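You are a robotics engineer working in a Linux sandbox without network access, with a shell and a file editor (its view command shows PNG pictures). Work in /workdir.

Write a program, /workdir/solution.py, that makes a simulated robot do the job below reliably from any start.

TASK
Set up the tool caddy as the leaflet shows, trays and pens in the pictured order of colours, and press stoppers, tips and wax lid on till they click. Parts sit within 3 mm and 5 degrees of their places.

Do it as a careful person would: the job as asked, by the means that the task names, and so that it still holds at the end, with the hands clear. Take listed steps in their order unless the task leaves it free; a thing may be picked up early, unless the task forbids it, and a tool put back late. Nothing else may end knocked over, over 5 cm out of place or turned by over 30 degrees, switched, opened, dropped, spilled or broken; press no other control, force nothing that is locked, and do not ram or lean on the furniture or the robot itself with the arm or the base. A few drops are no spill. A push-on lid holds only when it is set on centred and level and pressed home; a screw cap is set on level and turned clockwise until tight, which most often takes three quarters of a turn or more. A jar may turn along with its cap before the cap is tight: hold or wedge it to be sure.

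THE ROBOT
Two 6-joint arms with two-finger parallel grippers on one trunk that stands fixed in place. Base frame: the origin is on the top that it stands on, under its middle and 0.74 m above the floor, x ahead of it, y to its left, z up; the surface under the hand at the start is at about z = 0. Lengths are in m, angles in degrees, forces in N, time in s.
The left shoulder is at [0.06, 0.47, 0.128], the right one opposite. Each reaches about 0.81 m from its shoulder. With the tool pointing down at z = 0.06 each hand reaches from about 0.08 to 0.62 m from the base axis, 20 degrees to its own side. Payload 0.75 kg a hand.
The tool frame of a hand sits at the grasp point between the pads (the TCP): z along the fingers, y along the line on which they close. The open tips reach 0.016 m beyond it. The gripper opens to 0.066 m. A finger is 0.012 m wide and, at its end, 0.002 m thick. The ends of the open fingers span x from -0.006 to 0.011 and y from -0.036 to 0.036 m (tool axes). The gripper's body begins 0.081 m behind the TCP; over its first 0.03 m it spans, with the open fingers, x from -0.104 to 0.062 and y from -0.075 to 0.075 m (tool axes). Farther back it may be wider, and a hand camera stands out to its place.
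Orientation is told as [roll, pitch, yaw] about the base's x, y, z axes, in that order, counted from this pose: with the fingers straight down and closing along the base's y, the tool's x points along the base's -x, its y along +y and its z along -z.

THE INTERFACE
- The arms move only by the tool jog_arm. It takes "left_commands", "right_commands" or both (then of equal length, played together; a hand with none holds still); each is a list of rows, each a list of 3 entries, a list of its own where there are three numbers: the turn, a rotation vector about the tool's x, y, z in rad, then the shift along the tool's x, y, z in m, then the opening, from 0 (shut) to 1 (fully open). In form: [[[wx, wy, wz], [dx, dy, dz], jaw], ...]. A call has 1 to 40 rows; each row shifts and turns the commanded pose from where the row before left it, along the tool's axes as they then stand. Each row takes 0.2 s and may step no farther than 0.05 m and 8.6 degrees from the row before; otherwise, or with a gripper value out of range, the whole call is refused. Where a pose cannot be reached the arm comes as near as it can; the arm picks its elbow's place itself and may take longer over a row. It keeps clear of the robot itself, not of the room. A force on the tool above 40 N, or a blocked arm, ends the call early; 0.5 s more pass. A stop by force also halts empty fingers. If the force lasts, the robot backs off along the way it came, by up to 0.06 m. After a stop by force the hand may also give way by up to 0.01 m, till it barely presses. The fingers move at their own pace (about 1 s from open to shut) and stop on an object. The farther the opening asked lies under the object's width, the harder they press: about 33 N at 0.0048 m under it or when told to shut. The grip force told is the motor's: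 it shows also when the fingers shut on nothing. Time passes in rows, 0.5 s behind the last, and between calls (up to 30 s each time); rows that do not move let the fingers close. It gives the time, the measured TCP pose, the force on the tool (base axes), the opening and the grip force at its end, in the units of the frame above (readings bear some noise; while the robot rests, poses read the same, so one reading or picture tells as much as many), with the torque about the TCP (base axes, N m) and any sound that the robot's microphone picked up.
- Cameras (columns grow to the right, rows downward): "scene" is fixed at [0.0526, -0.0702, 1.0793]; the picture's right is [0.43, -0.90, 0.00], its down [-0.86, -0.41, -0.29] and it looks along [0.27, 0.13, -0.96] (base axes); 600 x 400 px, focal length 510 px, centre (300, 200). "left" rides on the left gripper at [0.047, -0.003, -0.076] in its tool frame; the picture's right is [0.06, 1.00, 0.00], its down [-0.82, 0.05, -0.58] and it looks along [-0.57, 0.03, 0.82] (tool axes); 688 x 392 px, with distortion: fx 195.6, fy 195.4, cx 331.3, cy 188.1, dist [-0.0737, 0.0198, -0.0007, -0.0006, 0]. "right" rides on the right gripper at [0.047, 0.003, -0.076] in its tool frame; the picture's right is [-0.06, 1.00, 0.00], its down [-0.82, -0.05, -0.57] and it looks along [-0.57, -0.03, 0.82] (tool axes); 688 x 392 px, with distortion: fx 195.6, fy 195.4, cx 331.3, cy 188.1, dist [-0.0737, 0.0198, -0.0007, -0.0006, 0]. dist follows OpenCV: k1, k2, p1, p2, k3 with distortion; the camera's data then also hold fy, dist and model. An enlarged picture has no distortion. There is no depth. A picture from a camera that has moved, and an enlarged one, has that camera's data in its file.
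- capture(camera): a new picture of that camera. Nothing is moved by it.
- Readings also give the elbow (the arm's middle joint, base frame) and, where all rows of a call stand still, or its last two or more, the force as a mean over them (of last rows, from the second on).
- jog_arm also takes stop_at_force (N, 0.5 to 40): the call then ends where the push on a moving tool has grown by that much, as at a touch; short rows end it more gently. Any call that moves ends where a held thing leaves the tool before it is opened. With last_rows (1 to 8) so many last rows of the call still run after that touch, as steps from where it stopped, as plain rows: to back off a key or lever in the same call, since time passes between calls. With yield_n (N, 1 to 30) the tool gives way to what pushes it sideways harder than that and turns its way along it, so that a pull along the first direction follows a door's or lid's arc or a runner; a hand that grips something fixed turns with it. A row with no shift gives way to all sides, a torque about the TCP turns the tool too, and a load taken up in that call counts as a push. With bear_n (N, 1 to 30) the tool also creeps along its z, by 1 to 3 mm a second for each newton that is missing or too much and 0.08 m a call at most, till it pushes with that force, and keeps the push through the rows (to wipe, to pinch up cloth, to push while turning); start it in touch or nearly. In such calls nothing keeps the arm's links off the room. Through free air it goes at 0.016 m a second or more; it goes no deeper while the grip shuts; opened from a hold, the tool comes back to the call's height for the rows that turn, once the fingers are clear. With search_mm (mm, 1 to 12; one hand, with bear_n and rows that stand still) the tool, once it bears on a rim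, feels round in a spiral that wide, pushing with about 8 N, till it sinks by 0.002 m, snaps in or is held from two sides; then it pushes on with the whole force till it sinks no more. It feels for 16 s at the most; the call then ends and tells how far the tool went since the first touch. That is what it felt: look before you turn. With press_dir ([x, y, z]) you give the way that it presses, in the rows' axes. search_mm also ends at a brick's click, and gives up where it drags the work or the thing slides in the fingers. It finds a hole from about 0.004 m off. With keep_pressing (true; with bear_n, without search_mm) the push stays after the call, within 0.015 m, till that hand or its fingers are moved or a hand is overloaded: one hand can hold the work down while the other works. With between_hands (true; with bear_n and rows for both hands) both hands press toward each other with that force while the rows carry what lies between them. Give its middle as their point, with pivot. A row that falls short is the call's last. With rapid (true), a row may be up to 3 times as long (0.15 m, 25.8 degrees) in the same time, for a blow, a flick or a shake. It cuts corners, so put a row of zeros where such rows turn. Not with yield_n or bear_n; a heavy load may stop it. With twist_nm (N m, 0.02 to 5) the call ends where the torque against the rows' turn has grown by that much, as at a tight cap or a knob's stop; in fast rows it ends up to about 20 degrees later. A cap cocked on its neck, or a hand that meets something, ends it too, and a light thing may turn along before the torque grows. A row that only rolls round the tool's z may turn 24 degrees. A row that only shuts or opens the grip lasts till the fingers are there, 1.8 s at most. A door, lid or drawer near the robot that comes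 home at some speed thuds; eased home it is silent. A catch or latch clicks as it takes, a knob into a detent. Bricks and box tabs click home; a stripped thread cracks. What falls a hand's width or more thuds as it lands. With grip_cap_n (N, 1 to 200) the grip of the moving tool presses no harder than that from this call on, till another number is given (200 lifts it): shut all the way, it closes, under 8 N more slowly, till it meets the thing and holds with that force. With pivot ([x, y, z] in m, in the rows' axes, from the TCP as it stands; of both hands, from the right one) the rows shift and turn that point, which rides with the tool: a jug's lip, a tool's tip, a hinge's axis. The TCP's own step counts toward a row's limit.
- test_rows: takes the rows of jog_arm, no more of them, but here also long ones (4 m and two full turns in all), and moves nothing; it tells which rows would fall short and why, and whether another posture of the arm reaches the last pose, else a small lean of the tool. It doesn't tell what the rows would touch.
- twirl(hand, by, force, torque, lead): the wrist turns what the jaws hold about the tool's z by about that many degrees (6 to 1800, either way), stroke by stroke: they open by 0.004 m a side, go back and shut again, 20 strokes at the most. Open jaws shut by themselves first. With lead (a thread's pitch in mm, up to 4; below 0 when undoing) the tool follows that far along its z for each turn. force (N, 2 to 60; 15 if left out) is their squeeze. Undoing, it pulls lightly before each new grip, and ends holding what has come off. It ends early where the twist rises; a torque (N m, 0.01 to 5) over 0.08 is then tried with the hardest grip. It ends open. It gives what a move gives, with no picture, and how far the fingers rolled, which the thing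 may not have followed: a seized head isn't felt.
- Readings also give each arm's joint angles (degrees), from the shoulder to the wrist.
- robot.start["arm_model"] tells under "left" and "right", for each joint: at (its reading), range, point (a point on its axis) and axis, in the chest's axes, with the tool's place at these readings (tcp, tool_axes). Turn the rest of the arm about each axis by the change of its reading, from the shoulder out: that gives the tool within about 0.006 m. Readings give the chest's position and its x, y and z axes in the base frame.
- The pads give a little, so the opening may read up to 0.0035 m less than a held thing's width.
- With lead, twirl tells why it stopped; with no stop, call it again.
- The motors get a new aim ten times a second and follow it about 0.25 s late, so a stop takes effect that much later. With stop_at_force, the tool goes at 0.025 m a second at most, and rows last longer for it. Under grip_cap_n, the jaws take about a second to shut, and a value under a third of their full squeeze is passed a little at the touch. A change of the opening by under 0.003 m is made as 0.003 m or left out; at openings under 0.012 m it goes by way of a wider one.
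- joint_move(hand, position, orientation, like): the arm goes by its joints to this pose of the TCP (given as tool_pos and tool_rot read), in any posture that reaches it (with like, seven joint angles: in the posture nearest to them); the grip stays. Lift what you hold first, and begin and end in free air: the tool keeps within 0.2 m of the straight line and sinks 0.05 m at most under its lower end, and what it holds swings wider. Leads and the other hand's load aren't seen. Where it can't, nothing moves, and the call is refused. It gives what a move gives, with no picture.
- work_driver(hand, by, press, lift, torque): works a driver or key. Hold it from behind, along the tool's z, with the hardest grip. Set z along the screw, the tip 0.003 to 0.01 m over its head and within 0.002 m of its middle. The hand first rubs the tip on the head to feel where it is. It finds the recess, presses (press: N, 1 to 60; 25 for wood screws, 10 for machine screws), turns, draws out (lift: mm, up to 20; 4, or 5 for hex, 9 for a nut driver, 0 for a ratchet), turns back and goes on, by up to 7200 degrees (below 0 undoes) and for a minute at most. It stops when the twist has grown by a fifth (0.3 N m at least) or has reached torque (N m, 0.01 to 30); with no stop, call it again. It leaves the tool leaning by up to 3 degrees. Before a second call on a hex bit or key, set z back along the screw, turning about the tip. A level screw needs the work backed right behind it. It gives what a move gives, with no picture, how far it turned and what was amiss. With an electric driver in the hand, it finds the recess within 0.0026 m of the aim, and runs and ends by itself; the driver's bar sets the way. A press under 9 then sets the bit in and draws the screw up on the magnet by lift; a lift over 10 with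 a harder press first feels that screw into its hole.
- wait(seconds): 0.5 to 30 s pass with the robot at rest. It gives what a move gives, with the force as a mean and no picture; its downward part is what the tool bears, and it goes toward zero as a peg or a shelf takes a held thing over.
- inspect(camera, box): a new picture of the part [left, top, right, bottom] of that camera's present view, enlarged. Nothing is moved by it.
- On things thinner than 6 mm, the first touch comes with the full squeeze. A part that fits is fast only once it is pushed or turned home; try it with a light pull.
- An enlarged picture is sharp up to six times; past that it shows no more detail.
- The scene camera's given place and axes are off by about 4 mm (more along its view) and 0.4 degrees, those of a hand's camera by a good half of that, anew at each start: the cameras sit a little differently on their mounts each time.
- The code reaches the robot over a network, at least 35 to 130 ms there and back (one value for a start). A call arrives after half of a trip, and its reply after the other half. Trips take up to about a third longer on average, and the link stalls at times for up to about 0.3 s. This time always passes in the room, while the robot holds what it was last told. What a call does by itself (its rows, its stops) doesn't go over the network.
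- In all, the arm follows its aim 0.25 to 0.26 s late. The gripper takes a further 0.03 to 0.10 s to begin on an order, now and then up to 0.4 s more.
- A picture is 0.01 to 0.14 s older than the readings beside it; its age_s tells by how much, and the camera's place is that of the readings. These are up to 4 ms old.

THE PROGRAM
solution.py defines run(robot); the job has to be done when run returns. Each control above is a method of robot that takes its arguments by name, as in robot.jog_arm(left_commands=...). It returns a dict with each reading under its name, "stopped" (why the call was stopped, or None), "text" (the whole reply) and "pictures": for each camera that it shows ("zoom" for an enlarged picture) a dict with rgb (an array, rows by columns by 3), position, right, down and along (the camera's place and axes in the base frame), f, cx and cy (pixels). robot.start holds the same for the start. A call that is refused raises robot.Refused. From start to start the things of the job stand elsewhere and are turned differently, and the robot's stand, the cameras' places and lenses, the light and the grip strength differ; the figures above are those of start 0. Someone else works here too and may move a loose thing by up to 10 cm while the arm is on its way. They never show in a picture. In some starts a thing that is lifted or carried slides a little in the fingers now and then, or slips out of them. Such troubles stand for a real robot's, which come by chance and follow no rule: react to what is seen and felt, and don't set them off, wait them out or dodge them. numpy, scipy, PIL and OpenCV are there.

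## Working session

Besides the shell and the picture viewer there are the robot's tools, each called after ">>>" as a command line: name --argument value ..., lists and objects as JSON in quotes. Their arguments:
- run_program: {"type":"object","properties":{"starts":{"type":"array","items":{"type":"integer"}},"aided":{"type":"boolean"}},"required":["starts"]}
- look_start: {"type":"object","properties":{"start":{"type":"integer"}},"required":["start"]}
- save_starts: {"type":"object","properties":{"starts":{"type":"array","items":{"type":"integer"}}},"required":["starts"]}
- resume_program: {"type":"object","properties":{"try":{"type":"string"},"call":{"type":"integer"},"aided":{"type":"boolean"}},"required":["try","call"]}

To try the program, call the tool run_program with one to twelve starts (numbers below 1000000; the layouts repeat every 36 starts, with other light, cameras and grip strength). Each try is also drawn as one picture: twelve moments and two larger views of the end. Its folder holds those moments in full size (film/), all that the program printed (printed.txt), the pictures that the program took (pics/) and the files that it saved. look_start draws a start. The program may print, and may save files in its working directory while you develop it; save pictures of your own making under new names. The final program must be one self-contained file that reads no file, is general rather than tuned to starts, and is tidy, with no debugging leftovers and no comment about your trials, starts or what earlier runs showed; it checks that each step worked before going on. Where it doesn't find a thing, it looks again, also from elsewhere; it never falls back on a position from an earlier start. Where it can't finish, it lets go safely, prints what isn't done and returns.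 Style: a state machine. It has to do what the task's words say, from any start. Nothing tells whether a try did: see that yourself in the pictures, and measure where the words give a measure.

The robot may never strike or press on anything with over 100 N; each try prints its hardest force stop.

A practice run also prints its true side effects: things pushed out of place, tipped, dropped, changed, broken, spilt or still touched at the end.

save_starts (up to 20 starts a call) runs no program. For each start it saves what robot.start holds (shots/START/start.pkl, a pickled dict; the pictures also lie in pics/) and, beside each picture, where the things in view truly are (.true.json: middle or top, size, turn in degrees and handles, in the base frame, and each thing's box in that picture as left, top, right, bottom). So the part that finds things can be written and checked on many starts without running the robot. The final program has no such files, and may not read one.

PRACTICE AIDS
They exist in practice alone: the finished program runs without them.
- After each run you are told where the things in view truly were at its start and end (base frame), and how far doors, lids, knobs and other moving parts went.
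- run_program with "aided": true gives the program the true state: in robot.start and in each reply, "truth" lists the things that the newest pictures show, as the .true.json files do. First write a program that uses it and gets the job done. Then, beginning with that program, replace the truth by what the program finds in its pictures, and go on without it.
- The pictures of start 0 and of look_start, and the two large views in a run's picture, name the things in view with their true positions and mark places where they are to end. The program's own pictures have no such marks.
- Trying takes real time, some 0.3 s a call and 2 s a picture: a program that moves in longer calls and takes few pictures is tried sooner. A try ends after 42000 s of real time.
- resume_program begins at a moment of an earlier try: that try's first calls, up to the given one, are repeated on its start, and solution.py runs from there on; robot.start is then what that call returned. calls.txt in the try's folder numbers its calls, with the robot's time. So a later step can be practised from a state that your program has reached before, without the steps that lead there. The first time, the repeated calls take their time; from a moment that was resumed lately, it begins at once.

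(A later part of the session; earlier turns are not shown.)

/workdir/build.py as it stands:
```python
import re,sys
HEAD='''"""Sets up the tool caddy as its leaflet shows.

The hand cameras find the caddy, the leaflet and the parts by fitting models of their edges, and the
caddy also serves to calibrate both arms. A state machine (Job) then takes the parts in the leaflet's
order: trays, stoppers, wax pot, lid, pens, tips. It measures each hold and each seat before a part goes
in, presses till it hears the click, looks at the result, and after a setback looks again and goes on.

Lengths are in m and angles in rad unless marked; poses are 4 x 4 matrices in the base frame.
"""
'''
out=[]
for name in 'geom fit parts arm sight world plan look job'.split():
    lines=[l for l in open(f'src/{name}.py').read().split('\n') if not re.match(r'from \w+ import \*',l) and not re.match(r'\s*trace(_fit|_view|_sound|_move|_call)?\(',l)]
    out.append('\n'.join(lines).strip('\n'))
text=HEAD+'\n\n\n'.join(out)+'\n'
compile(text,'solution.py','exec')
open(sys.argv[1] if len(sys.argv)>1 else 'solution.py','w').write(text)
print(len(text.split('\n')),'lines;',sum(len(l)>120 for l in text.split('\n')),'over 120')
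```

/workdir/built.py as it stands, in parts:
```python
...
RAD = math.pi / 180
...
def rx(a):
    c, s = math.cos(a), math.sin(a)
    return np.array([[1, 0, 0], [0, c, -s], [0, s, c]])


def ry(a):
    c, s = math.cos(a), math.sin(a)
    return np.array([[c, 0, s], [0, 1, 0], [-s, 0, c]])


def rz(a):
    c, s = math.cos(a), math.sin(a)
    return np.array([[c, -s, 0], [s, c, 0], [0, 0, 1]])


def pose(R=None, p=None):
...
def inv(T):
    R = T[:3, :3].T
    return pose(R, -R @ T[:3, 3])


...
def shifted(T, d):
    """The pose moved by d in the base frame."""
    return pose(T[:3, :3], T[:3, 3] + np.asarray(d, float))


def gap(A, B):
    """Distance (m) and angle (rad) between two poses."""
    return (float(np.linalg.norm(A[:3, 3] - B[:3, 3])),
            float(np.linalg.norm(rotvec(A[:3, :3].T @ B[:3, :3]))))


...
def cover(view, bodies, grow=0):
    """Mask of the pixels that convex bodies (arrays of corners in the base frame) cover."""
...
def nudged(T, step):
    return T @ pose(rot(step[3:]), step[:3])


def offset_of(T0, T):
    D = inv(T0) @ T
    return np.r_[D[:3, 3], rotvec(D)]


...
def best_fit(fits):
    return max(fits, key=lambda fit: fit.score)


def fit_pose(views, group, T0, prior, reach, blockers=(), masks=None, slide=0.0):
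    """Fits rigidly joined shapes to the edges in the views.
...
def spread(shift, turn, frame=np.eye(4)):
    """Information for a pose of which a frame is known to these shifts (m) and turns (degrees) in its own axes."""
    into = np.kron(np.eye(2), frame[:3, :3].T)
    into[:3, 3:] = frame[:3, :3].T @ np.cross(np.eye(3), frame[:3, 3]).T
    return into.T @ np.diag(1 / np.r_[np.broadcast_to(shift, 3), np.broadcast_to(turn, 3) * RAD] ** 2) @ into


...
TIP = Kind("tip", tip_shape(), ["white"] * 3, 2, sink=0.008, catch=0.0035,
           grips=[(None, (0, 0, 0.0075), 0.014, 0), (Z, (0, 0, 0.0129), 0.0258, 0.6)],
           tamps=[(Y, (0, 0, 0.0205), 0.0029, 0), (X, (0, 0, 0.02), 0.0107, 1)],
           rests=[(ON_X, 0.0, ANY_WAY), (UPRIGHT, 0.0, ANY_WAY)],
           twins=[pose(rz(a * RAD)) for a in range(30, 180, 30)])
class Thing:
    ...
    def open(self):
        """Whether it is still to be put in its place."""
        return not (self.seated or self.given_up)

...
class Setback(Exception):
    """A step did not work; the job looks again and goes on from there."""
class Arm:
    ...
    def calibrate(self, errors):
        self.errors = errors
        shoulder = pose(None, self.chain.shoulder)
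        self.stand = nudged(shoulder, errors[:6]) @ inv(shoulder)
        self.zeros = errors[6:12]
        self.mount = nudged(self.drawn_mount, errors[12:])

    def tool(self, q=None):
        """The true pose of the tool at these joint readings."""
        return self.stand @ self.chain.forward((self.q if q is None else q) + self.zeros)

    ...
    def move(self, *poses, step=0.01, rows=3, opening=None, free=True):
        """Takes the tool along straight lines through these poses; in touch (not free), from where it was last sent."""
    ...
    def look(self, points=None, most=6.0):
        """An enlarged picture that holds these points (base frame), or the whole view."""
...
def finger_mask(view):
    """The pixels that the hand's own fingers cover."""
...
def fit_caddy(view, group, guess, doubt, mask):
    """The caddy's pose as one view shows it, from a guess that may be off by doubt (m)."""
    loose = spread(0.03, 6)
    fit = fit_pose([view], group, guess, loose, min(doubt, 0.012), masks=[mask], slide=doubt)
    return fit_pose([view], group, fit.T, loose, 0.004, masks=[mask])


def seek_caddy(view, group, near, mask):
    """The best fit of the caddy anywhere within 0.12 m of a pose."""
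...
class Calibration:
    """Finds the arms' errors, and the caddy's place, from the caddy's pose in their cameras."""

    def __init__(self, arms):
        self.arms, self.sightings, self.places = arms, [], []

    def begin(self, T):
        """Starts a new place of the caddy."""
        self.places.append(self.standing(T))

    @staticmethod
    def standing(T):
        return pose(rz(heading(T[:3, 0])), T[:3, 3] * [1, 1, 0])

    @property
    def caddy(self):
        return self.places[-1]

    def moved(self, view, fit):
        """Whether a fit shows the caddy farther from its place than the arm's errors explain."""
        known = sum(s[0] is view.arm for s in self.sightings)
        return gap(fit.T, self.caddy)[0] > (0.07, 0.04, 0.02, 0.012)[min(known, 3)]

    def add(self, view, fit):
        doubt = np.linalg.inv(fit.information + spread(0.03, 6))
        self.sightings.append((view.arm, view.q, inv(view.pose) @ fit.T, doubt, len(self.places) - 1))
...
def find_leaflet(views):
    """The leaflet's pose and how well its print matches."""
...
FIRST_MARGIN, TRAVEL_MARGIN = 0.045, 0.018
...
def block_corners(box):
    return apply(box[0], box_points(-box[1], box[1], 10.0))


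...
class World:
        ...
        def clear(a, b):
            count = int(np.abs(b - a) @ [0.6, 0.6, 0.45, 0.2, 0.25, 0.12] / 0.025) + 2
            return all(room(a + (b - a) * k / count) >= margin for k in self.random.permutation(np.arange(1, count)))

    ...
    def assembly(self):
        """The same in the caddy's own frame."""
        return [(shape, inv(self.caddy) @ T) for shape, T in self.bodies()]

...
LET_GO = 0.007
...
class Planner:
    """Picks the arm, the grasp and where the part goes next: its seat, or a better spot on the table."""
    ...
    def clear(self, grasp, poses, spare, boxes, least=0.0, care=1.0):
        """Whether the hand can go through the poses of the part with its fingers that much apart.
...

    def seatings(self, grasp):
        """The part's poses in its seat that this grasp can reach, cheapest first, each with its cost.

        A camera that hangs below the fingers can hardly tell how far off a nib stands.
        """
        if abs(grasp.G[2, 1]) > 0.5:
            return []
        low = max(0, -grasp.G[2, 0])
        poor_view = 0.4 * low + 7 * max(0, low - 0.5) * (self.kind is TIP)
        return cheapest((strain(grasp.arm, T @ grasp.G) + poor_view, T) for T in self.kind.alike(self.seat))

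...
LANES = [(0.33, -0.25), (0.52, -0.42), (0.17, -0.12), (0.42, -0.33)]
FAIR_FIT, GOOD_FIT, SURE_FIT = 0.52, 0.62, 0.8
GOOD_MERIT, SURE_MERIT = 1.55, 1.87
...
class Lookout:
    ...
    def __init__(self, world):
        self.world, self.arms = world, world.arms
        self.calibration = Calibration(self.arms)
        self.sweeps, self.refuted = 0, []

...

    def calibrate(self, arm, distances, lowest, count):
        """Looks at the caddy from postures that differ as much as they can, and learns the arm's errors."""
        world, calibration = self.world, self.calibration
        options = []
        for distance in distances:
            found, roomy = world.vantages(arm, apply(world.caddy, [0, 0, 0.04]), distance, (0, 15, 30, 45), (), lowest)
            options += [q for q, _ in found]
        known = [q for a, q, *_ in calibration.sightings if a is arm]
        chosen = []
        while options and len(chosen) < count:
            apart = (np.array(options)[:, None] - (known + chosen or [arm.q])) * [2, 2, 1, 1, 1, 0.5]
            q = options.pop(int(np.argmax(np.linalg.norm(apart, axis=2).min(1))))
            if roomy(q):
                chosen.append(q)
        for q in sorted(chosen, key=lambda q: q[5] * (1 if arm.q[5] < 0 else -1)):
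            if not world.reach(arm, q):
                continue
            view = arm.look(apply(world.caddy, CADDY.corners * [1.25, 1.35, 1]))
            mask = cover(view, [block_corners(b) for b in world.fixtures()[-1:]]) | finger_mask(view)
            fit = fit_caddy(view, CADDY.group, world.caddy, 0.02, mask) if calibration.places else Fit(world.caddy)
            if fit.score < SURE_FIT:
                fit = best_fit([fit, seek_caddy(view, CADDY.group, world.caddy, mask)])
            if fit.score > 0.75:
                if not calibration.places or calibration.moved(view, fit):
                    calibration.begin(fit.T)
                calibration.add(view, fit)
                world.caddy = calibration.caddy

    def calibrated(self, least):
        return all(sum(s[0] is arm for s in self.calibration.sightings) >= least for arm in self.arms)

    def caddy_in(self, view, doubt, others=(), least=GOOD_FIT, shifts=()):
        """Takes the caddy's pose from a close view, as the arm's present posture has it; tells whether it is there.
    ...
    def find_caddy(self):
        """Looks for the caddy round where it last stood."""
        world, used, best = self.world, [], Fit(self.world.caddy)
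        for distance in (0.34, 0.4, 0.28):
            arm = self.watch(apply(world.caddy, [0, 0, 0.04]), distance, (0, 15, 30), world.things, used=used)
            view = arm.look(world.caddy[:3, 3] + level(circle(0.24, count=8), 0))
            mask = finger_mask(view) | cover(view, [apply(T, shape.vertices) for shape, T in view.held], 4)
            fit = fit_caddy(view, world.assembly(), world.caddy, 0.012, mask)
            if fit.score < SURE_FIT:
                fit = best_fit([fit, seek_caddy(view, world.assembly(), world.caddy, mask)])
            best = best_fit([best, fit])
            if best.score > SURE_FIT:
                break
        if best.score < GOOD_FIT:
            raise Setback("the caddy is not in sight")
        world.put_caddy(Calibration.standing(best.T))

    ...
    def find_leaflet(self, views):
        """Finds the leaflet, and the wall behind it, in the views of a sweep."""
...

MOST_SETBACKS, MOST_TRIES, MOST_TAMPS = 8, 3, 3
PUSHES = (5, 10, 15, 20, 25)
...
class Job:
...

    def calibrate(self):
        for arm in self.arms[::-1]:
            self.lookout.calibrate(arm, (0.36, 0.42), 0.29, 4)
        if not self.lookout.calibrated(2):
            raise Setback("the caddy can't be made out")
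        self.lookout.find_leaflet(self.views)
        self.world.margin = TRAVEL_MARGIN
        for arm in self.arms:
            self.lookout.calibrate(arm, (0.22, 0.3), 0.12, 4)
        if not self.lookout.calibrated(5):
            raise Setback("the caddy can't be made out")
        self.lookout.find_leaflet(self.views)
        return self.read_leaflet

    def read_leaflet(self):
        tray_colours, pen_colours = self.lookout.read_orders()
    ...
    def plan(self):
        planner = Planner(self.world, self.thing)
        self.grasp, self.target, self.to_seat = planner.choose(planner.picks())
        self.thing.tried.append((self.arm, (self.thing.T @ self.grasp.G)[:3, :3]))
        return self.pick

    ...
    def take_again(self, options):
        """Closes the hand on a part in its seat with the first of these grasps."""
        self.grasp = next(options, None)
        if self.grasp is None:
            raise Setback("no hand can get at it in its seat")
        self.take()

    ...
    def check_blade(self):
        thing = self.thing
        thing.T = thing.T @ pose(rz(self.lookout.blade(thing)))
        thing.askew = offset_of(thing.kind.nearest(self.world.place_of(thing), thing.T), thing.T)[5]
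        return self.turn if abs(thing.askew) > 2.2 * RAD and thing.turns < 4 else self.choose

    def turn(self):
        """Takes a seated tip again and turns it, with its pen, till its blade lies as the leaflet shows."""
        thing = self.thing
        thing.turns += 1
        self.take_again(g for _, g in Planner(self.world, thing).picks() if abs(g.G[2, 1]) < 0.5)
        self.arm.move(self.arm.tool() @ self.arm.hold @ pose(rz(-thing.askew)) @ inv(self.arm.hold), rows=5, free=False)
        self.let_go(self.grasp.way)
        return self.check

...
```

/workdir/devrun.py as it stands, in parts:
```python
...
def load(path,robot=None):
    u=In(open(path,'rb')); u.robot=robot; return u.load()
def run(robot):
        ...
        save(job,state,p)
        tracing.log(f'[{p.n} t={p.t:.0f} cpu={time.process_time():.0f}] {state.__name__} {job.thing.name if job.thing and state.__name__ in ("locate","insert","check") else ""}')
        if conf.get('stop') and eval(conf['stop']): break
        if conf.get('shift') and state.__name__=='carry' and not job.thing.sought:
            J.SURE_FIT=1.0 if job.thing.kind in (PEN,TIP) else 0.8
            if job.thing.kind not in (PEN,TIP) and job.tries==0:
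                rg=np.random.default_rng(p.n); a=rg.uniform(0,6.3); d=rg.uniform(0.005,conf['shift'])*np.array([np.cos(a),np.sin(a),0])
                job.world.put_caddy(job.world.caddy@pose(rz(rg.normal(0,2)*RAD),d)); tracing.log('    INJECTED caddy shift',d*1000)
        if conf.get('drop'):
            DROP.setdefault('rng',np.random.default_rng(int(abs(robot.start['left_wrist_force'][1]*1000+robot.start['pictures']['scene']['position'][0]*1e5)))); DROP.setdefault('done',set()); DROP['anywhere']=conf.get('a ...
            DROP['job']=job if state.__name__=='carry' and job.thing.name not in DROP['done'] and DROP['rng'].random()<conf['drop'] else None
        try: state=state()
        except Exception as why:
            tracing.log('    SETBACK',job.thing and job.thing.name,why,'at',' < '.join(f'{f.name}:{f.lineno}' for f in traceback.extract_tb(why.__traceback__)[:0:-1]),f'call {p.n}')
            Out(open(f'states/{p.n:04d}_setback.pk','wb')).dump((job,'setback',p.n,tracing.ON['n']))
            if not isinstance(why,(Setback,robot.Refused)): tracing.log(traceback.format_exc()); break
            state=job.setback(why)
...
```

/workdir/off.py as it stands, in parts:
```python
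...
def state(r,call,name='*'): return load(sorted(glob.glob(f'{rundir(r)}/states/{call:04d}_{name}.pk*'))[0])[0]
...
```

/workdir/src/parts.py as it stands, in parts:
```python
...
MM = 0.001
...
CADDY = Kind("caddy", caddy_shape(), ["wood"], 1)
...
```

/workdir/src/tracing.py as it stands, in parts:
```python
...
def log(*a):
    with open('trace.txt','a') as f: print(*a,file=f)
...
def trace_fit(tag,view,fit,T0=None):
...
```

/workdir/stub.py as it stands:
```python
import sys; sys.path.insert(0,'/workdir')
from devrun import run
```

```bash
cd /workdir && grep -n -A14 "^CADDY" src/parts.py | head -30; grep -n -A12 "^def cover" src/*.py; cat > t85.py <<'EOF'
from off import *
loose=spread(0.03,6)
def polish(view,T,mask,reaches=(0.003,0.002)):
    for reach in reaches: f=fit_pose([view],CADDY.group,T,loose,reach,masks=[mask]); T=f.T
    return f
def rand(view,fit,mask,n,s,a,reaches,level=False):
    rng=np.random.default_rng(0); best=fit
    for k in range(n):
        T=nudged(best.T,rng.normal(size=6)*np.r_[s,s,s,a*RAD,a*RAD,0.5*RAD])
        best=best_fit([best,polish(view,T,mask,reaches)])
        if best.score>0.87: break
    return '%.2f@%d'%(best.score,k)
def pattern(view,fit,mask):
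    best=fit
    for rnd in range(3):
        base=best
        for y,r in itertools.product((0,-5,5,-10,10),(0,-4,4)):
            best=best_fit([best,polish(view,base.T@pose(rx(r*RAD),y*MM*Y),mask)])
        for y,r in itertools.product((-5,5),(0,-3,3)):
            best=best_fit([best,polish(view,base.T@pose(ry(r*RAD),y*MM*X),mask)])
        if best.score>0.87 or best.score<base.score+0.01: break
    d=offset_of(fit.T,best.T)
    return '%.2f@%d'%(best.score,rnd),(d[:3]*1000).round(0),(d[3:]/RAD).round(1)
for p in sorted(glob.glob('cal/*.pkl'))[int(sys.argv[1])::2]:
    rec,fx=load(p)
    for i,(v,f,T) in enumerate(rec):
        if f.score<0.835:
            mask=cover(v,[block_corners(b) for b in fx])|finger_mask(v)
            print(p[4:-4],i,'%.2f ->'%f.score,rand(v,f,mask,80,0.006,3,(0.003,0.002)),rand(v,f,mask,80,0.01,3,(0.004,0.002)),rand(v,f,mask,80,0.01,4,(0.006,0.003)),*pattern(v,f,mask),flush=True)
EOF
(python t85.py 0 > a.txt 2>&1 & python t85.py 1 > b.txt 2>&1; wait); cat a.txt b.txt
```

```text
127:CADDY = Kind("caddy", caddy_shape(), ["wood"], 1)
128-TRAY = Kind("tray", tray_shape(), ["green", "white", "pink", "blue"], 1, sink=0.006, lowest=0.0085,
129-            grips=[(X, (0, -0.012, 0.008), 0.0452, 0), (X, (0, 0.037, 0.008), 0.0211, 0.8),
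130-                   (Y, (0, -0.0449, 0.008), 0.0022, 1.2)],
131-            rests=[(R, 0.0, ANY_WAY) for R in (UPRIGHT, UPSIDE_DOWN, ON_Y, ON_X, ON_X.T)])
132-STOPPER = Kind("stopper", stopper_shape(), ["yellow"] * 4, 2, sink=0.014, slack=0.0006, catch=0.0008,
133-               grips=[(X, (0, 0, 0.0225), 0.0162, 0), (Y, (0, 0, 0.0225), 0.01, 0.2), (Z, (0, 0, 0.014), 0.028, 0.4)],
134-               tamps=[(X, (0, 0, 0.0325), 0.0, 0), (Y, (0, 0, 0.0325), 0.0, 0.3)],
135-               rests=[(R, 0.0, ANY_WAY) for R in (ON_Y, ON_X, UPRIGHT)] + [(UPSIDE_DOWN, 0.0, [])],
136-               twins=[pose(ry(math.pi), [0, 0, 0.028])])
137-POT = Kind("wax pot", pot_shape(), ["wax"], ROUND, sink=0.006, slack=0.0008, lowest=0.008,
138-           grips=[(None, (0, 0, 0.008), 0.034, 0)], face=level(circle(0.0129, count=16), 0.021),
139-           rests=[(UPRIGHT, 0.0, [0]), (UPSIDE_DOWN, 0.0, [0]), (ON_Y, 0.0, ANY_WAY)])
140-LID = Kind("lid", lid_shape(), ["red"], ROUND, sink=0.006, slack=0.0005, lowest=0.003, catch=0.0018,
141-           grips=[(None, (0, 0, 0.005), 0.035, 0)], tamps=[(None, (0, 0, 0.0155), 0.0, 0)],
src/fit.py:178:def cover(view, bodies, grow=0):
src/fit.py-179-    """Mask of the pixels that convex bodies (arrays of corners in the base frame) cover."""
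src/fit.py-180-    mask = np.zeros((view.height, view.width), np.uint8)
src/fit.py-181-    for corners in bodies:
src/fit.py-182-        ahead = apply(inv(view.pose), corners)[:, 2] > 0.004
src/fit.py-183-        if ahead.sum() >= 3:
src/fit.py-184-            uv = np.clip(view.project(corners[ahead]), -8000, 8000)
src/fit.py-185-            cv2.fillConvexPoly(mask, cv2.convexHull(np.round(uv).astype(np.int32)), 1)
src/fit.py-186-    return cv2.dilate(mask, np.ones((2 * grow + 1,) * 2, np.uint8)) if grow else mask
src/fit.py-187-
src/fit.py-188-
src/fit.py-189-class Trace:
src/fit.py-190-    """The visible edge points of posed shapes in one view, and the picture's edges near them."""
052_start2509 0 0.65 -> 0.92@51 0.92@38 0.92@46 0.92@0 [-4.  9. 11.] [-0.9  3.2 -0.2]
052_start2509 4 0.61 -> 0.95@17 0.95@30 0.95@10 0.95@1 [ 15.   8. -10.] [2.7 2.9 1.7]
077_start7205 0 0.83 -> 0.98@3 0.98@10 0.98@0 0.98@0 [ 0.  4. -3.] [-3.3 -0.9 -0.3]
077_start7205 15 0.82 -> 0.98@30 0.98@30 0.98@30 0.98@0 [-1. -8.  2.] [2.1 0.4 0.9]
080_start7279 0 0.78 -> 0.90@1 0.96@3 0.96@3 0.96@0 [ 0.  6. -6.] [-7.7 -0.8 -0.1]
080_start7279 1 0.76 -> 0.97@15 0.89@0 0.88@0 0.97@0 [ 0.  7. -2.] [-3.9 -0.7 -0.6]
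082_start7945 4 0.79 -> 0.95@1 0.95@6 0.95@3 0.95@0 [  9.   8. -11.] [-0.2 -1.5 -0.7]
082_start8019 0 0.70 -> 0.94@0 0.94@0 0.94@0 0.94@0 [-6.  0. -2.] [ 0.2 -1.8 -0. ]
083_start8315 0 0.64 -> 0.91@5 0.91@0 0.91@0 0.91@0 [-4. -3. -1.] [ 3.5 -1.2  1. ]
083_start8389 4 0.71 -> 0.94@4 0.94@58 0.93@1 0.94@1 [ 20.   8. -19.] [ 0.  -2.  -0.4]
083_start8611 0 0.77 -> 0.97@1 0.97@3 0.97@3 0.97@0 [ 0.  6. -6.] [-6.8 -1.1 -0.3]
083_start8611 1 0.79 -> 0.95@3 0.95@3 0.95@3 0.95@0 [ 0.  7. -3.] [-3.7 -0.6 -0.5]
084_start7945 0 0.75 -> 0.90@38 0.91@38 0.91@51 0.91@0 [ 0.  0. -1.] [-0.8 -0.  -0.5]
084_start7945 4 0.68 -> 0.95@4 0.89@1 0.95@1 0.95@2 [ 25.  20. -27.] [ 0.  -2.7 -0.9]
084_start8611 0 0.78 -> 0.96@1 0.98@3 0.98@3 0.98@0 [ 0.  7. -7.] [-6.7 -1.  -0.2]
084_start8611 1 0.78 -> 0.96@3 0.96@3 0.96@3 0.96@0 [ 1.  8. -3.] [-3.6 -0.6 -0.6]
084_start8611 13 0.75 -> 0.94@0 0.95@0 0.95@0 0.95@0 [ 0.  7. -2.] [-2.8 -0.4 -0.6]
075_start6613 0 0.73 -> 0.91@16 0.91@38 0.91@38 0.91@0 [ 0.  3. -2.] [-4.1 -0.1 -0.1]
075_start6613 1 0.64 -> 0.92@46 0.92@16 0.92@16 0.92@0 [ 1. 12.  4.] [-5.8  3.3 -3.8]
079_start7279 0 0.79 -> 0.97@3 0.96@3 0.97@3 0.97@0 [ 0.  6. -6.] [-7.8 -0.8 -0.1]
```

```bash
cd /workdir && cat > e1.py <<'EOF'
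def sub(path, old, new):
    s=open(path).read(); assert s.count(old)==1,(path,old,s.count(old)); open(path,'w').write(s.replace(old,new))
sub('src/sight.py','''masks=[mask], slide=doubt)
    return fit_pose([view], group, fit.T, loose, 0.004, masks=[mask])
''','''masks=[mask], slide=doubt * (doubt > 0.003))
    return fit_pose([view], group, fit.T, loose, min(doubt / 1.5, 0.004), masks=[mask])


def refit_caddy(view, group, fit, mask):
    """Frees a fit that has taken a shadow's edge for one of the caddy's, by new guesses round it."""
    steps = [pose(rx(turn * RAD), shift * MM * Y) for shift in (0, -5, 5, -10, 10) for turn in (0, -4, 4)]
    steps += [pose(ry(turn * RAD), shift * MM * X) for shift in (-5, 5) for turn in (0, -3, 3)]
    last = 0.4
    while last + 0.01 < fit.score < 0.9:
        last = fit.score
        fit = best_fit([fit] + [fit_caddy(view, group, fit.T @ step, 0.003, mask) for step in steps])
    return fit
''')
sub('src/sight.py','''        self.arms, self.sightings, self.places = arms, [], []
''','''        self.arms, self.sightings, self.places = arms, [], []
        self.misses = {arm.name: [] for arm in arms}
''')
sub('src/sight.py','''        known = sum(s[0] is view.arm for s in self.sightings)
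        return gap(fit.T, self.caddy)[0] > (0.07, 0.04, 0.02, 0.012)[min(known, 3)]

    def add(self, view, fit):
''','''        return gap(fit.T, self.caddy)[0] > (0.07, 0.04, 0.02, 0.012)[min(self.count(view.arm), 3)]

    def count(self, arm):
        return len(self.misses[arm.name])

    def proven(self, arm):
        """Whether the arm has seen the caddy often enough, and in its last views just where it was foreseen."""
        return self.count(arm) >= 5 and max(self.misses[arm.name][-2:]) < 0.0045

    def add(self, view, fit):
        self.misses[view.arm.name].append(gap(fit.T, self.caddy)[0])
''')
sub('src/look.py','''                fit = best_fit([fit, seek_caddy(view, CADDY.group, world.caddy, mask)])
            trace_fit("calibrate", view, fit, world.caddy)
            if fit.score > 0.75:
                if not calibration.places or calibration.moved(view, fit):
                    calibration.begin(fit.T)
                calibration.add(view, fit)
                world.caddy = calibration.caddy

    def calibrated(self, least):
        return all(sum(s[0] is arm for s in self.calibration.sightings) >= least for arm in self.arms)
''','''                fit = best_fit([fit, seek_caddy(view, CADDY.group, world.caddy, mask)])
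            fit = refit_caddy(view, CADDY.group, fit, mask)
            trace_fit("calibrate", view, fit, world.caddy)
            if fit.score > CLEAN_FIT:
                calibration.add(view, fit)
                world.caddy = calibration.caddy
''')
sub('src/look.py','FAIR_FIT, GOOD_FIT, SURE_FIT = 0.52, 0.62, 0.8','FAIR_FIT, GOOD_FIT, SURE_FIT, CLEAN_FIT = 0.52, 0.62, 0.8, 0.83')
sub('src/look.py','''            best = best_fit([best, fit])
            if best.score > SURE_FIT:''','''            best = best_fit([best, refit_caddy(view, world.assembly(), fit, mask)])
            if best.score > SURE_FIT:''')
sub('src/sight.py','''    def begin(self, T):
        """Starts a new place of the caddy."""
        self.places.append(self.standing(T))

''','')
sub('src/sight.py','''        self.misses[view.arm.name].append(gap(fit.T, self.caddy)[0])
''','''        """Takes in a sighting; a caddy that has been moved begins a new place."""
        self.misses[view.arm.name].append(gap(fit.T, self.caddy)[0] if self.places else math.inf)
        if self.misses[view.arm.name][-1] > self.EXPLAINED[min(self.count(view.arm), len(self.EXPLAINED)) - 1]:
            self.places.append(self.standing(fit.T))
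''')
sub('src/sight.py','''    def moved(self, view, fit):
        """Whether a fit shows the caddy farther from its place than the arm's errors explain."""
        return gap(fit.T, self.caddy)[0] > (0.07, 0.04, 0.02, 0.012)[min(self.count(view.arm), 3)]

''','')
sub('src/sight.py','''from the caddy's pose in their cameras."""

''','''from the caddy's pose in their cameras."""

    # How far off an arm's errors may make the caddy seem in its first, second, third and any later sighting.
    EXPLAINED = (0.07, 0.04, 0.02, 0.012)

''')
sub('src/job.py','''    def calibrate(self):
        for arm in self.arms[::-1]:
            self.lookout.calibrate(arm, (0.36, 0.42), 0.29, 4)
        if not self.lookout.calibrated(2):
            raise Setback("the caddy can't be made out")
        self.lookout.find_leaflet(self.views)
        self.world.margin = TRAVEL_MARGIN
        for arm in self.arms:
            self.lookout.calibrate(arm, (0.22, 0.3), 0.12, 4)
        if not self.lookout.calibrated(5):
            raise Setback("the caddy can't be made out")
''','''    def calibrate(self):
        """Learns the arms' errors from high above, then from near by till each arm finds the caddy as foreseen."""
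        calibration = Calibration(self.arms)
        for arm in self.arms[::-1]:
            self.lookout.calibrate(calibration, arm, (0.36, 0.42), 0.29, 4)
        if min(map(calibration.count, self.arms)) < 2:
            raise Setback("the caddy can't be made out")
        self.lookout.find_leaflet(self.views)
        self.world.margin = TRAVEL_MARGIN
        for count, arm in itertools.product((4, 3, 3, 3), self.arms):
            if not calibration.proven(arm):
                self.lookout.calibrate(calibration, arm, (0.22, 0.3), 0.12, count)
        if not all(map(calibration.proven, self.arms)):
            raise Setback("the views of the caddy don't agree")
''')
sub('src/look.py','''        self.calibration = Calibration(self.arms)
''','')
sub('src/look.py','def calibrate(self, arm, distances, lowest, count):','def calibrate(self, calibration, arm, distances, lowest, count):')
sub('src/look.py','''        world, calibration = self.world, self.calibration
        options = []
''','''        world, options = self.world, []
''')
sub('src/job.py','''        self.take_again(g for _, g in Planner(self.world, thing).picks() if abs(g.G[2, 1]) < 0.5)
        self.arm.move(self.arm.tool() @ self.arm.hold @ pose(rz(-thing.askew)) @ inv(self.arm.hold), rows=5, free=False)
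''','''        angle, options = Planner(self.world, thing).turning(-thing.askew)
        self.take_again(iter(options))
        self.arm.move(self.arm.tool() @ self.arm.hold @ pose(rz(angle)) @ inv(self.arm.hold), rows=5, free=False)
''')
sub('src/job.py','thing.turns < 4','thing.turns < MOST_TURNS')
sub('src/job.py','MOST_SETBACKS, MOST_TRIES, MOST_TAMPS = 8, 3, 3','MOST_SETBACKS, MOST_TRIES, MOST_TAMPS, MOST_TURNS = 8, 3, 3, 7')
sub('src/plan.py','''    def seatings(self, grasp):''','''    def turning(self, angle):
        """As much of this turn as a hand can give the part in its seat at one go, and the grasps that can."""
        picks = [g for _, g in self.picks() if abs(g.G[2, 1]) < 0.5]
        for care, most in itertools.product((1.0, 0.3), (30 * RAD, 15 * RAD, 8 * RAD)):
            turn = float(np.clip(angle, -most, most))
            poses = [self.thing.T @ pose(rz(turn * share)) for share in (0, 0.25, 0.5, 0.75, 1)]
            able = [g for g in picks if self.clear(g, poses + [shifted(poses[-1], g.way)], LET_GO, self.now, care=care)]
            if able:
                break
        return turn, able

    def seatings(self, grasp):''')
sub('devrun.py',"""        if conf.get('drop'):""","""        if conf.get('askew') and state.__name__=='choose' and job.thing and job.thing.kind is TIP and job.thing.seated and not getattr(job.thing,'fooled',0):
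            job.thing.fooled=1; job.thing.turns=-1; job.thing.askew=np.random.default_rng(p.n).choice([-1,1])*conf['askew']*RAD; state=job.turn; tracing.log('    INJECTED askew',job.thing.askew/RAD)
        if conf.get('drop'):""")
EOF
python e1.py && python build.py built.py && python names.py built.py | grep -v "unused local"; grep -n "def line" -A14 src/arm.py; (timeout 560 python t83.py 0 > a.txt 2>&1 &  timeout 560 python t83.py 1 > b.txt 2>&1; wait); cat a.txt b.txt
```

```text
2695 lines; 0 over 120
undefined set()
unused {'run'}
stored only set()
60:    def line(self, start, goal, step=0.01, rows=1):
61-        """Joint readings along a straight move of the tool; None if it leaves the reach."""
62-        distance, angle = gap(start, goal)
63-        count = max(rows, math.ceil(distance / step), math.ceil(angle / (3 * RAD)))
64-        path = [self.solve(blend(start, goal, (k + 1) / count), 0) for k in range(count)]
65-        if any(q is None for q in path) or np.abs(np.diff(path, axis=0)).max(initial=0) > 0.6:
66-            return None
67-        return path
68-
69-    # Friction
70-
71-    def play(self, q):
72-        """Where each joint rests against its aim under gravity, and half its dead band."""
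73-        axes, points, T = self.chain.frames(q)
74-        torque = np.zeros(6)
081_start7501 low [(1, 0.87)] 2nd [1. 1. 1. 1. 1. 1. 0. 1.]
081_start7575 low [(1, 0.84)] 2nd [1. 1. 1. 0. 2. 1. 1. 1.]
081_start7723 low [(6, 0.87)] 2nd [1. 1. 0. 1. 0. 1. 0. 0.]
082_start7871 low [(4, 0.86), (10, 0.85)] 2nd [0. 0. 1. 1. 1. 1. 0. 0.]
082_start8093 low [(1, 0.87), (2, 0.85), (13, 0.85)] 2nd [1. 1. 0. 0. 1. 1. 1. 0.]
083_start8685 low [] 2nd [1. 0. 1. 1. 4. 1. 1. 2.]
079_start7279 ERR Setback("the views of the caddy don't agree")
080_start7353 low [(14, 0.87), (16, 0.0), (17, 0.56), (18, 0.0), (19, 0.0), (20, 0.72), (21, 0.84)] 2nd [  0.   1.  57.   0.   2.   2.   3.   2.   0. 176.   0.   0. 188.   0.]
077_start7205 ERR TypeError("unsupported operand type(s) for +: 'NoneType' and 'float'")
081_start7538 low [(1, 0.86)] 2nd [0. 0. 1. 0. 1. 0. 1. 1.]
081_start7760 low [(1, 0.87), (6, 0.85)] 2nd [1. 0. 0. 1. 1. 0. 0. 1.]
082_start7982 low [(6, 0.86)] 2nd [1. 1. 1. 1. 2. 1. 0. 0.]
082_start8278 low [(5, 0.86)] 2nd [1. 1. 1. 1. 0. 1. 0. 0.]
083_start8722 low [(1, 0.86)] 2nd [1. 1. 3. 1. 1. 1. 0. 1.]
084_start7982 low [(5, 0.86)] 2nd [1. 1. 1. 0. 1. 0. 0. 0.]
052_start2509 low [(14, 0.87)] 2nd [1. 1. 1. 1. 0. 1. 1. 1.]
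```

```bash
cd /workdir && echo '{"askew":35}' > conf.json && cp stub.py solution.py
```

```text
(no output)
```

>>> run_program --starts '[8611,7945,7279,7205,7353]'

```text
start 8611: the program ran to its end; ended at 1168 s after 715 calls; force stops 0; side effects: none; picture: runs/087_start8611/film.png
truly, at the start (base frame, m): tool caddy middle [0.258, 0.087, 0.017], turned 28.0 degrees; spouted tray middle [0.466, 0.098, 0.009], turned -176.0 degrees; spouted tray middle [0.368, 0.547, 0.009], turned 93.0 degrees; spouted tray middle [0.589, 0.363, 0.009], turned 173.0 degrees; spouted tray middle [0.194, 0.327, 0.009], turned 93.0 degrees; resin pen middle [0.283, -0.238, 0.019], turned -101.0 degrees; resin pen middle [0.301, -0.142, 0.019], turned -101.0 degrees; resin pen middle [0.292, -0.191, 0.019], turned -101.0 degrees; wax pot middle [0.464, -0.074, 0.011], turned -80.0 degrees; spout stopper middle [0.395, 0.284, 0.005], turned -49.0 degrees; spout stopper middle [0.456, 0.256, 0.005], turned -161.0 degrees; spout stopper middle [0.488, 0.384, 0.005], turned -138.0 degrees; spout stopper middle [0.335, 0.425, 0.005], turned 22.0 degrees; placer tip middle [0.477, 0.002, 0.007], turned 58.0 degrees; placer tip middle [0.198, -0.175, 0.007], turned 131.0 degrees; placer tip middle [0.447, -0.163, 0.007], turned 40.0 degrees
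truly, at the end (base frame, m): tool caddy middle [0.258, 0.088, 0.017], turned 27.0 degrees; spouted tray middle [0.185, 0.02, 0.021], turned 27.0 degrees; spouted tray middle [0.242, 0.05, 0.021], turned 27.0 degrees; spouted tray middle [0.298, 0.079, 0.021], turned 27.0 degrees; spouted tray middle [0.355, 0.109, 0.021], turned 27.0 degrees; resin pen middle [0.145, 0.095, 0.068], turned -160.0 degrees; resin pen middle [0.199, 0.122, 0.068], turned -164.0 degrees; resin pen middle [0.253, 0.15, 0.068], turned -180.0 degrees; wax pot middle [0.316, 0.184, 0.023], turned 129.0 degrees; spout stopper middle [0.338, 0.142, 0.029], turned 27.0 degrees; spout stopper middle [0.168, 0.053, 0.029], turned 27.0 degrees; spout stopper middle [0.225, 0.083, 0.029], turned -153.0 degrees; spout stopper middle [0.281, 0.112, 0.029], turned -153.0 degrees; placer tip middle [0.145, 0.095, 0.13], turned 28.0 degrees; placer tip middle [0.253, 0.15, 0.129], turned 26.0 degrees; placer tip middle [0.199, 0.123, 0.129], turned -153.0 degrees
The caddy is set up.

start 7945: the program ran to its end; ended at 1196 s after 717 calls; force stops 0; side effects: none; picture: runs/087_start7945/film.png
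truly, at the start (base frame, m): tool caddy middle [0.271, -0.005, 0.017], turned -163.0 degrees; spouted tray middle [0.162, 0.279, 0.009], turned 65.0 degrees; spouted tray middle [0.389, 0.235, 0.009], turned 178.0 degrees; spouted tray middle [0.215, 0.395, 0.009], turned -12.0 degrees; spouted tray middle [0.3, 0.175, 0.009], turned -105.0 degrees; resin pen middle [0.291, -0.392, 0.019], turned -88.0 degrees; resin pen middle [0.287, -0.294, 0.019], turned -88.0 degrees; resin pen middle [0.289, -0.344, 0.019], turned -88.0 degrees; wax pot middle [0.299, -0.202, 0.011], turned -111.0 degrees; spout stopper middle [0.139, 0.145, 0.005], turned 0.0 degrees; spout stopper middle [0.465, 0.307, 0.005], turned 64.0 degrees; spout stopper middle [0.446, 0.119, 0.005], turned 175.0 degrees; spout stopper middle [0.407, 0.327, 0.005], turned 31.0 degrees; placer tip middle [0.165, -0.225, 0.007], turned -7.0 degrees; placer tip middle [0.455, -0.245, 0.007], turned -41.0 degrees; placer tip middle [0.493, -0.37, 0.007], turned -162.0 degrees
truly, at the end (base frame, m): tool caddy middle [0.271, -0.005, 0.017], turned -163.0 degrees; spouted tray middle [0.355, 0.048, 0.021], turned -163.0 degrees; spouted tray middle [0.294, 0.029, 0.021], turned -163.0 degrees; spouted tray middle [0.233, 0.01, 0.021], turned -162.0 degrees; spouted tray middle [0.171, -0.008, 0.021], turned -163.0 degrees; resin pen middle [0.38, -0.032, 0.068], turned -156.0 degrees; resin pen middle [0.323, -0.05, 0.068], turned 41.0 degrees; resin pen middle [0.266, -0.067, 0.068], turned 115.0 degrees; wax pot middle [0.197, -0.09, 0.023], turned 20.0 degrees; spout stopper middle [0.366, 0.012, 0.029], turned -163.0 degrees; spout stopper middle [0.305, -0.007, 0.029], turned -163.0 degrees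; spout stopper middle [0.244, -0.025, 0.029], turned -163.0 degrees; spout stopper middle [0.182, -0.044, 0.029], turned 17.0 degrees; placer tip middle [0.323, -0.05, 0.129], turned -163.0 degrees; placer tip middle [0.266, -0.067, 0.129], turned 17.0 degrees; placer tip middle [0.38, -0.032, 0.129], turned 17.0 degrees
tip of the purple pen: it has moved
The caddy is set up.

start 7279: the program ran to its end; ended at 1234 s after 743 calls; force stops 0; side effects: none; picture: runs/087_start7279/film.png
truly, at the start (base frame, m): tool caddy middle [0.258, 0.087, 0.017], turned 28.0 degrees; spouted tray middle [0.466, 0.097, 0.009], turned -176.0 degrees; spouted tray middle [0.369, 0.547, 0.009], turned 93.0 degrees; spouted tray middle [0.59, 0.363, 0.009], turned 173.0 degrees; spouted tray middle [0.195, 0.327, 0.009], turned 93.0 degrees; resin pen middle [0.283, -0.238, 0.019], turned -101.0 degrees; resin pen middle [0.301, -0.142, 0.019], turned -101.0 degrees; resin pen middle [0.292, -0.191, 0.019], turned -101.0 degrees; wax pot middle [0.464, -0.075, 0.011], turned -80.0 degrees; spout stopper middle [0.395, 0.284, 0.005], turned -49.0 degrees; spout stopper middle [0.456, 0.256, 0.005], turned -161.0 degrees; spout stopper middle [0.489, 0.384, 0.005], turned -138.0 degrees; spout stopper middle [0.335, 0.425, 0.005], turned 22.0 degrees; placer tip middle [0.477, 0.002, 0.007], turned 58.0 degrees; placer tip middle [0.198, -0.175, 0.007], turned 131.0 degrees; placer tip middle [0.447, -0.163, 0.007], turned 40.0 degrees
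truly, at the end (base frame, m): tool caddy middle [0.257, 0.088, 0.017], turned 28.0 degrees; spouted tray middle [0.184, 0.02, 0.021], turned 28.0 degrees; spouted tray middle [0.241, 0.05, 0.021], turned 28.0 degrees; spouted tray middle [0.297, 0.081, 0.021], turned 28.0 degrees; spouted tray middle [0.353, 0.11, 0.021], turned 28.0 degrees; resin pen middle [0.145, 0.095, 0.068], turned -162.0 degrees; resin pen middle [0.198, 0.122, 0.068], turned -157.0 degrees; resin pen middle [0.251, 0.15, 0.068], turned -176.0 degrees; wax pot middle [0.315, 0.184, 0.023], turned 118.0 degrees; spout stopper middle [0.336, 0.143, 0.029], turned 28.0 degrees; spout stopper middle [0.224, 0.083, 0.029], turned -152.0 degrees; spout stopper middle [0.167, 0.052, 0.029], turned -153.0 degrees; spout stopper middle [0.28, 0.113, 0.029], turned -152.0 degrees; placer tip middle [0.145, 0.095, 0.129], turned 28.0 degrees; placer tip middle [0.251, 0.15, 0.129], turned 27.0 degrees; placer tip middle [0.198, 0.122, 0.13], turned 28.0 degrees
tip of the orange pen: it has moved
The caddy is set up.

start 7205: the program ran to its end; ended at 1230 s after 755 calls; force stops 0; side effects: none; picture: runs/087_start7205/film.png
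truly, at the start (base frame, m): tool caddy middle [0.241, 0.197, 0.017], turned 1.0 degrees; spouted tray middle [0.23, 0.511, 0.009], turned -115.0 degrees; spouted tray middle [0.395, 0.51, 0.009], turned -6.0 degrees; spouted tray middle [0.463, 0.608, 0.009], turned 106.0 degrees; spouted tray middle [0.03, 0.27, 0.009], turned 175.0 degrees; resin pen middle [0.239, -0.12, 0.019], turned -102.0 degrees; resin pen middle [0.26, -0.024, 0.019], turned -102.0 degrees; resin pen middle [0.249, -0.073, 0.019], turned -102.0 degrees; wax pot middle [0.4, 0.072, 0.011], turned 0.0 degrees; spout stopper middle [0.276, 0.416, 0.005], turned -124.0 degrees; spout stopper middle [0.37, 0.704, 0.005], turned -179.0 degrees; spout stopper middle [0.205, 0.385, 0.005], turned 51.0 degrees; placer tip middle [0.341, 0.333, 0.007], turned -120.0 degrees; placer tip middle [0.334, -0.175, 0.007], turned 175.0 degrees; placer tip middle [0.466, -0.158, 0.007], turned 17.0 degrees; wax pot lid middle [0.295, 0.049, 0.006], turned -42.0 degrees
truly, at the end (base frame, m): tool caddy middle [0.241, 0.198, 0.017], turned 1.0 degrees; spouted tray middle [0.145, 0.17, 0.021], turned 1.0 degrees; spouted tray middle [0.21, 0.171, 0.021], turned 1.0 degrees; spouted tray middle [0.274, 0.172, 0.021], turned 1.0 degrees; spouted tray middle [0.337, 0.173, 0.021], turned 1.0 degrees; resin pen middle [0.145, 0.254, 0.068], turned 172.0 degrees; resin pen middle [0.205, 0.255, 0.068], turned -158.0 degrees; resin pen middle [0.265, 0.256, 0.068], turned 143.0 degrees; wax pot middle [0.336, 0.256, 0.023], turned -89.0 degrees; spout stopper middle [0.273, 0.209, 0.029], turned -179.0 degrees; spout stopper middle [0.145, 0.207, 0.029], turned -179.0 degrees; spout stopper middle [0.337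, 0.21, 0.029], turned 1.0 degrees; spout stopper middle [0.21, 0.208, 0.029], turned 1.0 degrees; placer tip middle [0.145, 0.254, 0.129], turned -179.0 degrees; placer tip middle [0.265, 0.256, 0.129], turned 1.0 degrees; placer tip middle [0.204, 0.255, 0.13], turned -179.0 degrees
The caddy is set up.

start 7353: the program ran to its end; ended at 1064 s after 651 calls; force stops 0; side effects: none; picture: runs/087_start7353/film.png
truly, at the start (base frame, m): tool caddy middle [0.25, -0.066, 0.017], turned -172.0 degrees; spouted tray middle [0.346, 0.302, 0.009], turned -71.0 degrees; spouted tray middle [0.461, 0.121, 0.009], turned -9.0 degrees; spouted tray middle [0.495, 0.407, 0.009], turned -119.0 degrees; spouted tray middle [0.304, 0.17, 0.009], turned -91.0 degrees; resin pen middle [0.236, -0.4, 0.019], turned -105.0 degrees; resin pen middle [0.261, -0.306, 0.019], turned -105.0 degrees; resin pen middle [0.248, -0.354, 0.019], turned -105.0 degrees; wax pot middle [0.19, -0.221, 0.011], turned -102.0 degrees; spout stopper middle [0.219, 0.144, 0.005], turned -100.0 degrees; spout stopper middle [0.247, 0.102, 0.005], turned 124.0 degrees; spout stopper middle [0.443, -0.049, 0.005], turned -6.0 degrees; spout stopper middle [0.318, 0.089, 0.005], turned 167.0 degrees; placer tip middle [0.398, 0.162, 0.007], turned -108.0 degrees; placer tip middle [0.477, -0.319, 0.007], turned -151.0 degrees; placer tip middle [0.266, -0.246, 0.007], turned 86.0 degrees
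truly, at the end (base frame, m): tool caddy middle [0.25, -0.067, 0.017], turned -172.0 degrees; spouted tray middle [0.342, -0.028, 0.021], turned -172.0 degrees; spouted tray middle [0.279, -0.037, 0.021], turned -172.0 degrees; spouted tray middle [0.214, -0.045, 0.021], turned -172.0 degrees; spouted tray middle [0.151, -0.055, 0.021], turned -172.0 degrees; resin pen middle [0.353, -0.11, 0.068], turned 121.0 degrees; resin pen middle [0.294, -0.119, 0.068], turned 34.0 degrees; resin pen middle [0.234, -0.128, 0.068], turned 100.0 degrees; wax pot middle [0.164, -0.137, 0.023], turned -157.0 degrees; spout stopper middle [0.347, -0.065, 0.029], turned 8.0 degrees; spout stopper middle [0.157, -0.091, 0.029], turned -171.0 degrees; spout stopper middle [0.219, -0.082, 0.029], turned -173.0 degrees; spout stopper middle [0.284, -0.074, 0.029], turned 8.0 degrees; placer tip middle [0.354, -0.11, 0.129], turned -173.0 degrees; placer tip middle [0.235, -0.128, 0.13], turned -172.0 degrees; placer tip middle [0.294, -0.119, 0.129], turned -172.0 degrees
The caddy is set up.
```

```bash
cd /workdir && cp built_081.py solution.py; for d in runs/085_*; do echo $d; grep _calibrate $d/trace.txt | awk '{printf "%s ", $4}'; echo; grep -E "askew" $d/trace.txt | sed 's/ *\. askew//; s/ *INJECTED askew/ INJ/' | tr '\n' ' '; echo; grep SETBACK $d/trace.txt | cut -c1-160; done
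```

```text
runs/085_*


grep: runs/085_*/trace.txt: No such file or directory
grep: runs/085_*/trace.txt: No such file or directory
grep: runs/085_*/trace.txt: No such file or directory
```

```bash
cd /workdir && ls -d runs/08[56]* 2>/dev/null; for d in runs/087_*; do echo $d; grep _calibrate $d/trace.txt | awk '{printf "%s ", $4}'; echo; grep -E "askew" $d/trace.txt | sed 's/ *\. askew//; s/ *INJECTED askew/ INJ/' | tr '\n' ' '; echo; done; echo '{}' > conf.json; python build.py && python names.py solution.py | grep -v "unused local"; cp solution.py built_088.py; mkdir -p src_bak9 && cp src/*.py src_bak9/
```

```text
runs/087_start7205
0.95 0.96 0.96 0.95 0.95 0.91 0.89 0.98 0.95 0.90 0.96 0.89 0.96 0.96 0.97 0.97 
 0.37  INJ 35.0  -29.46  -0.18  3.53  0.15  INJ 35.0  -30.09  -0.30  -0.96  INJ -35.0  28.88  0.23 
runs/087_start7279
0.97 0.97 0.93 0.97 0.96 0.91 0.95 0.90 0.90 0.90 0.92 0.91 0.95 0.95 0.92 0.96 
 -4.38  0.11  INJ 35.0  -29.54  -0.13  0.73  INJ 35.0  -29.69  0.17  -0.09  INJ 35.0  -30.45  -0.42 
runs/087_start7353
0.89 0.97 0.86 0.94 0.96 0.93 0.98 0.98 0.94 0.96 0.97 0.97 0.89 0.90 0.94 0.89 
 -0.90  INJ 35.0  -30.70  -0.88  -0.59  INJ -35.0  29.15  0.13  -0.96  INJ -35.0  27.72  0.18 
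runs/087_start7945
0.91 0.92 0.95 0.93 0.96 0.97 0.95 0.97 0.96 0.95 0.95 0.96 0.97 0.95 0.97 0.98 
 3.09  -0.25  INJ 35.0  -30.62  -0.68  -0.96  INJ -35.0  28.72  0.23  -0.81  INJ 35.0  -30.23  -0.74 
runs/087_start8611
0.97 0.96 0.93 0.96 0.96 0.90 0.94 0.90 0.89 0.90 0.93 0.91 0.95 0.93 0.95 0.97 
 1.56  INJ -35.0  31.78  0.57  3.34  -0.13  INJ -35.0  29.67  -0.56  0.39  INJ 35.0  -31.33  -1.48 
2695 lines; 0 over 120
undefined set()
unused {'run'}
stored only set()
```

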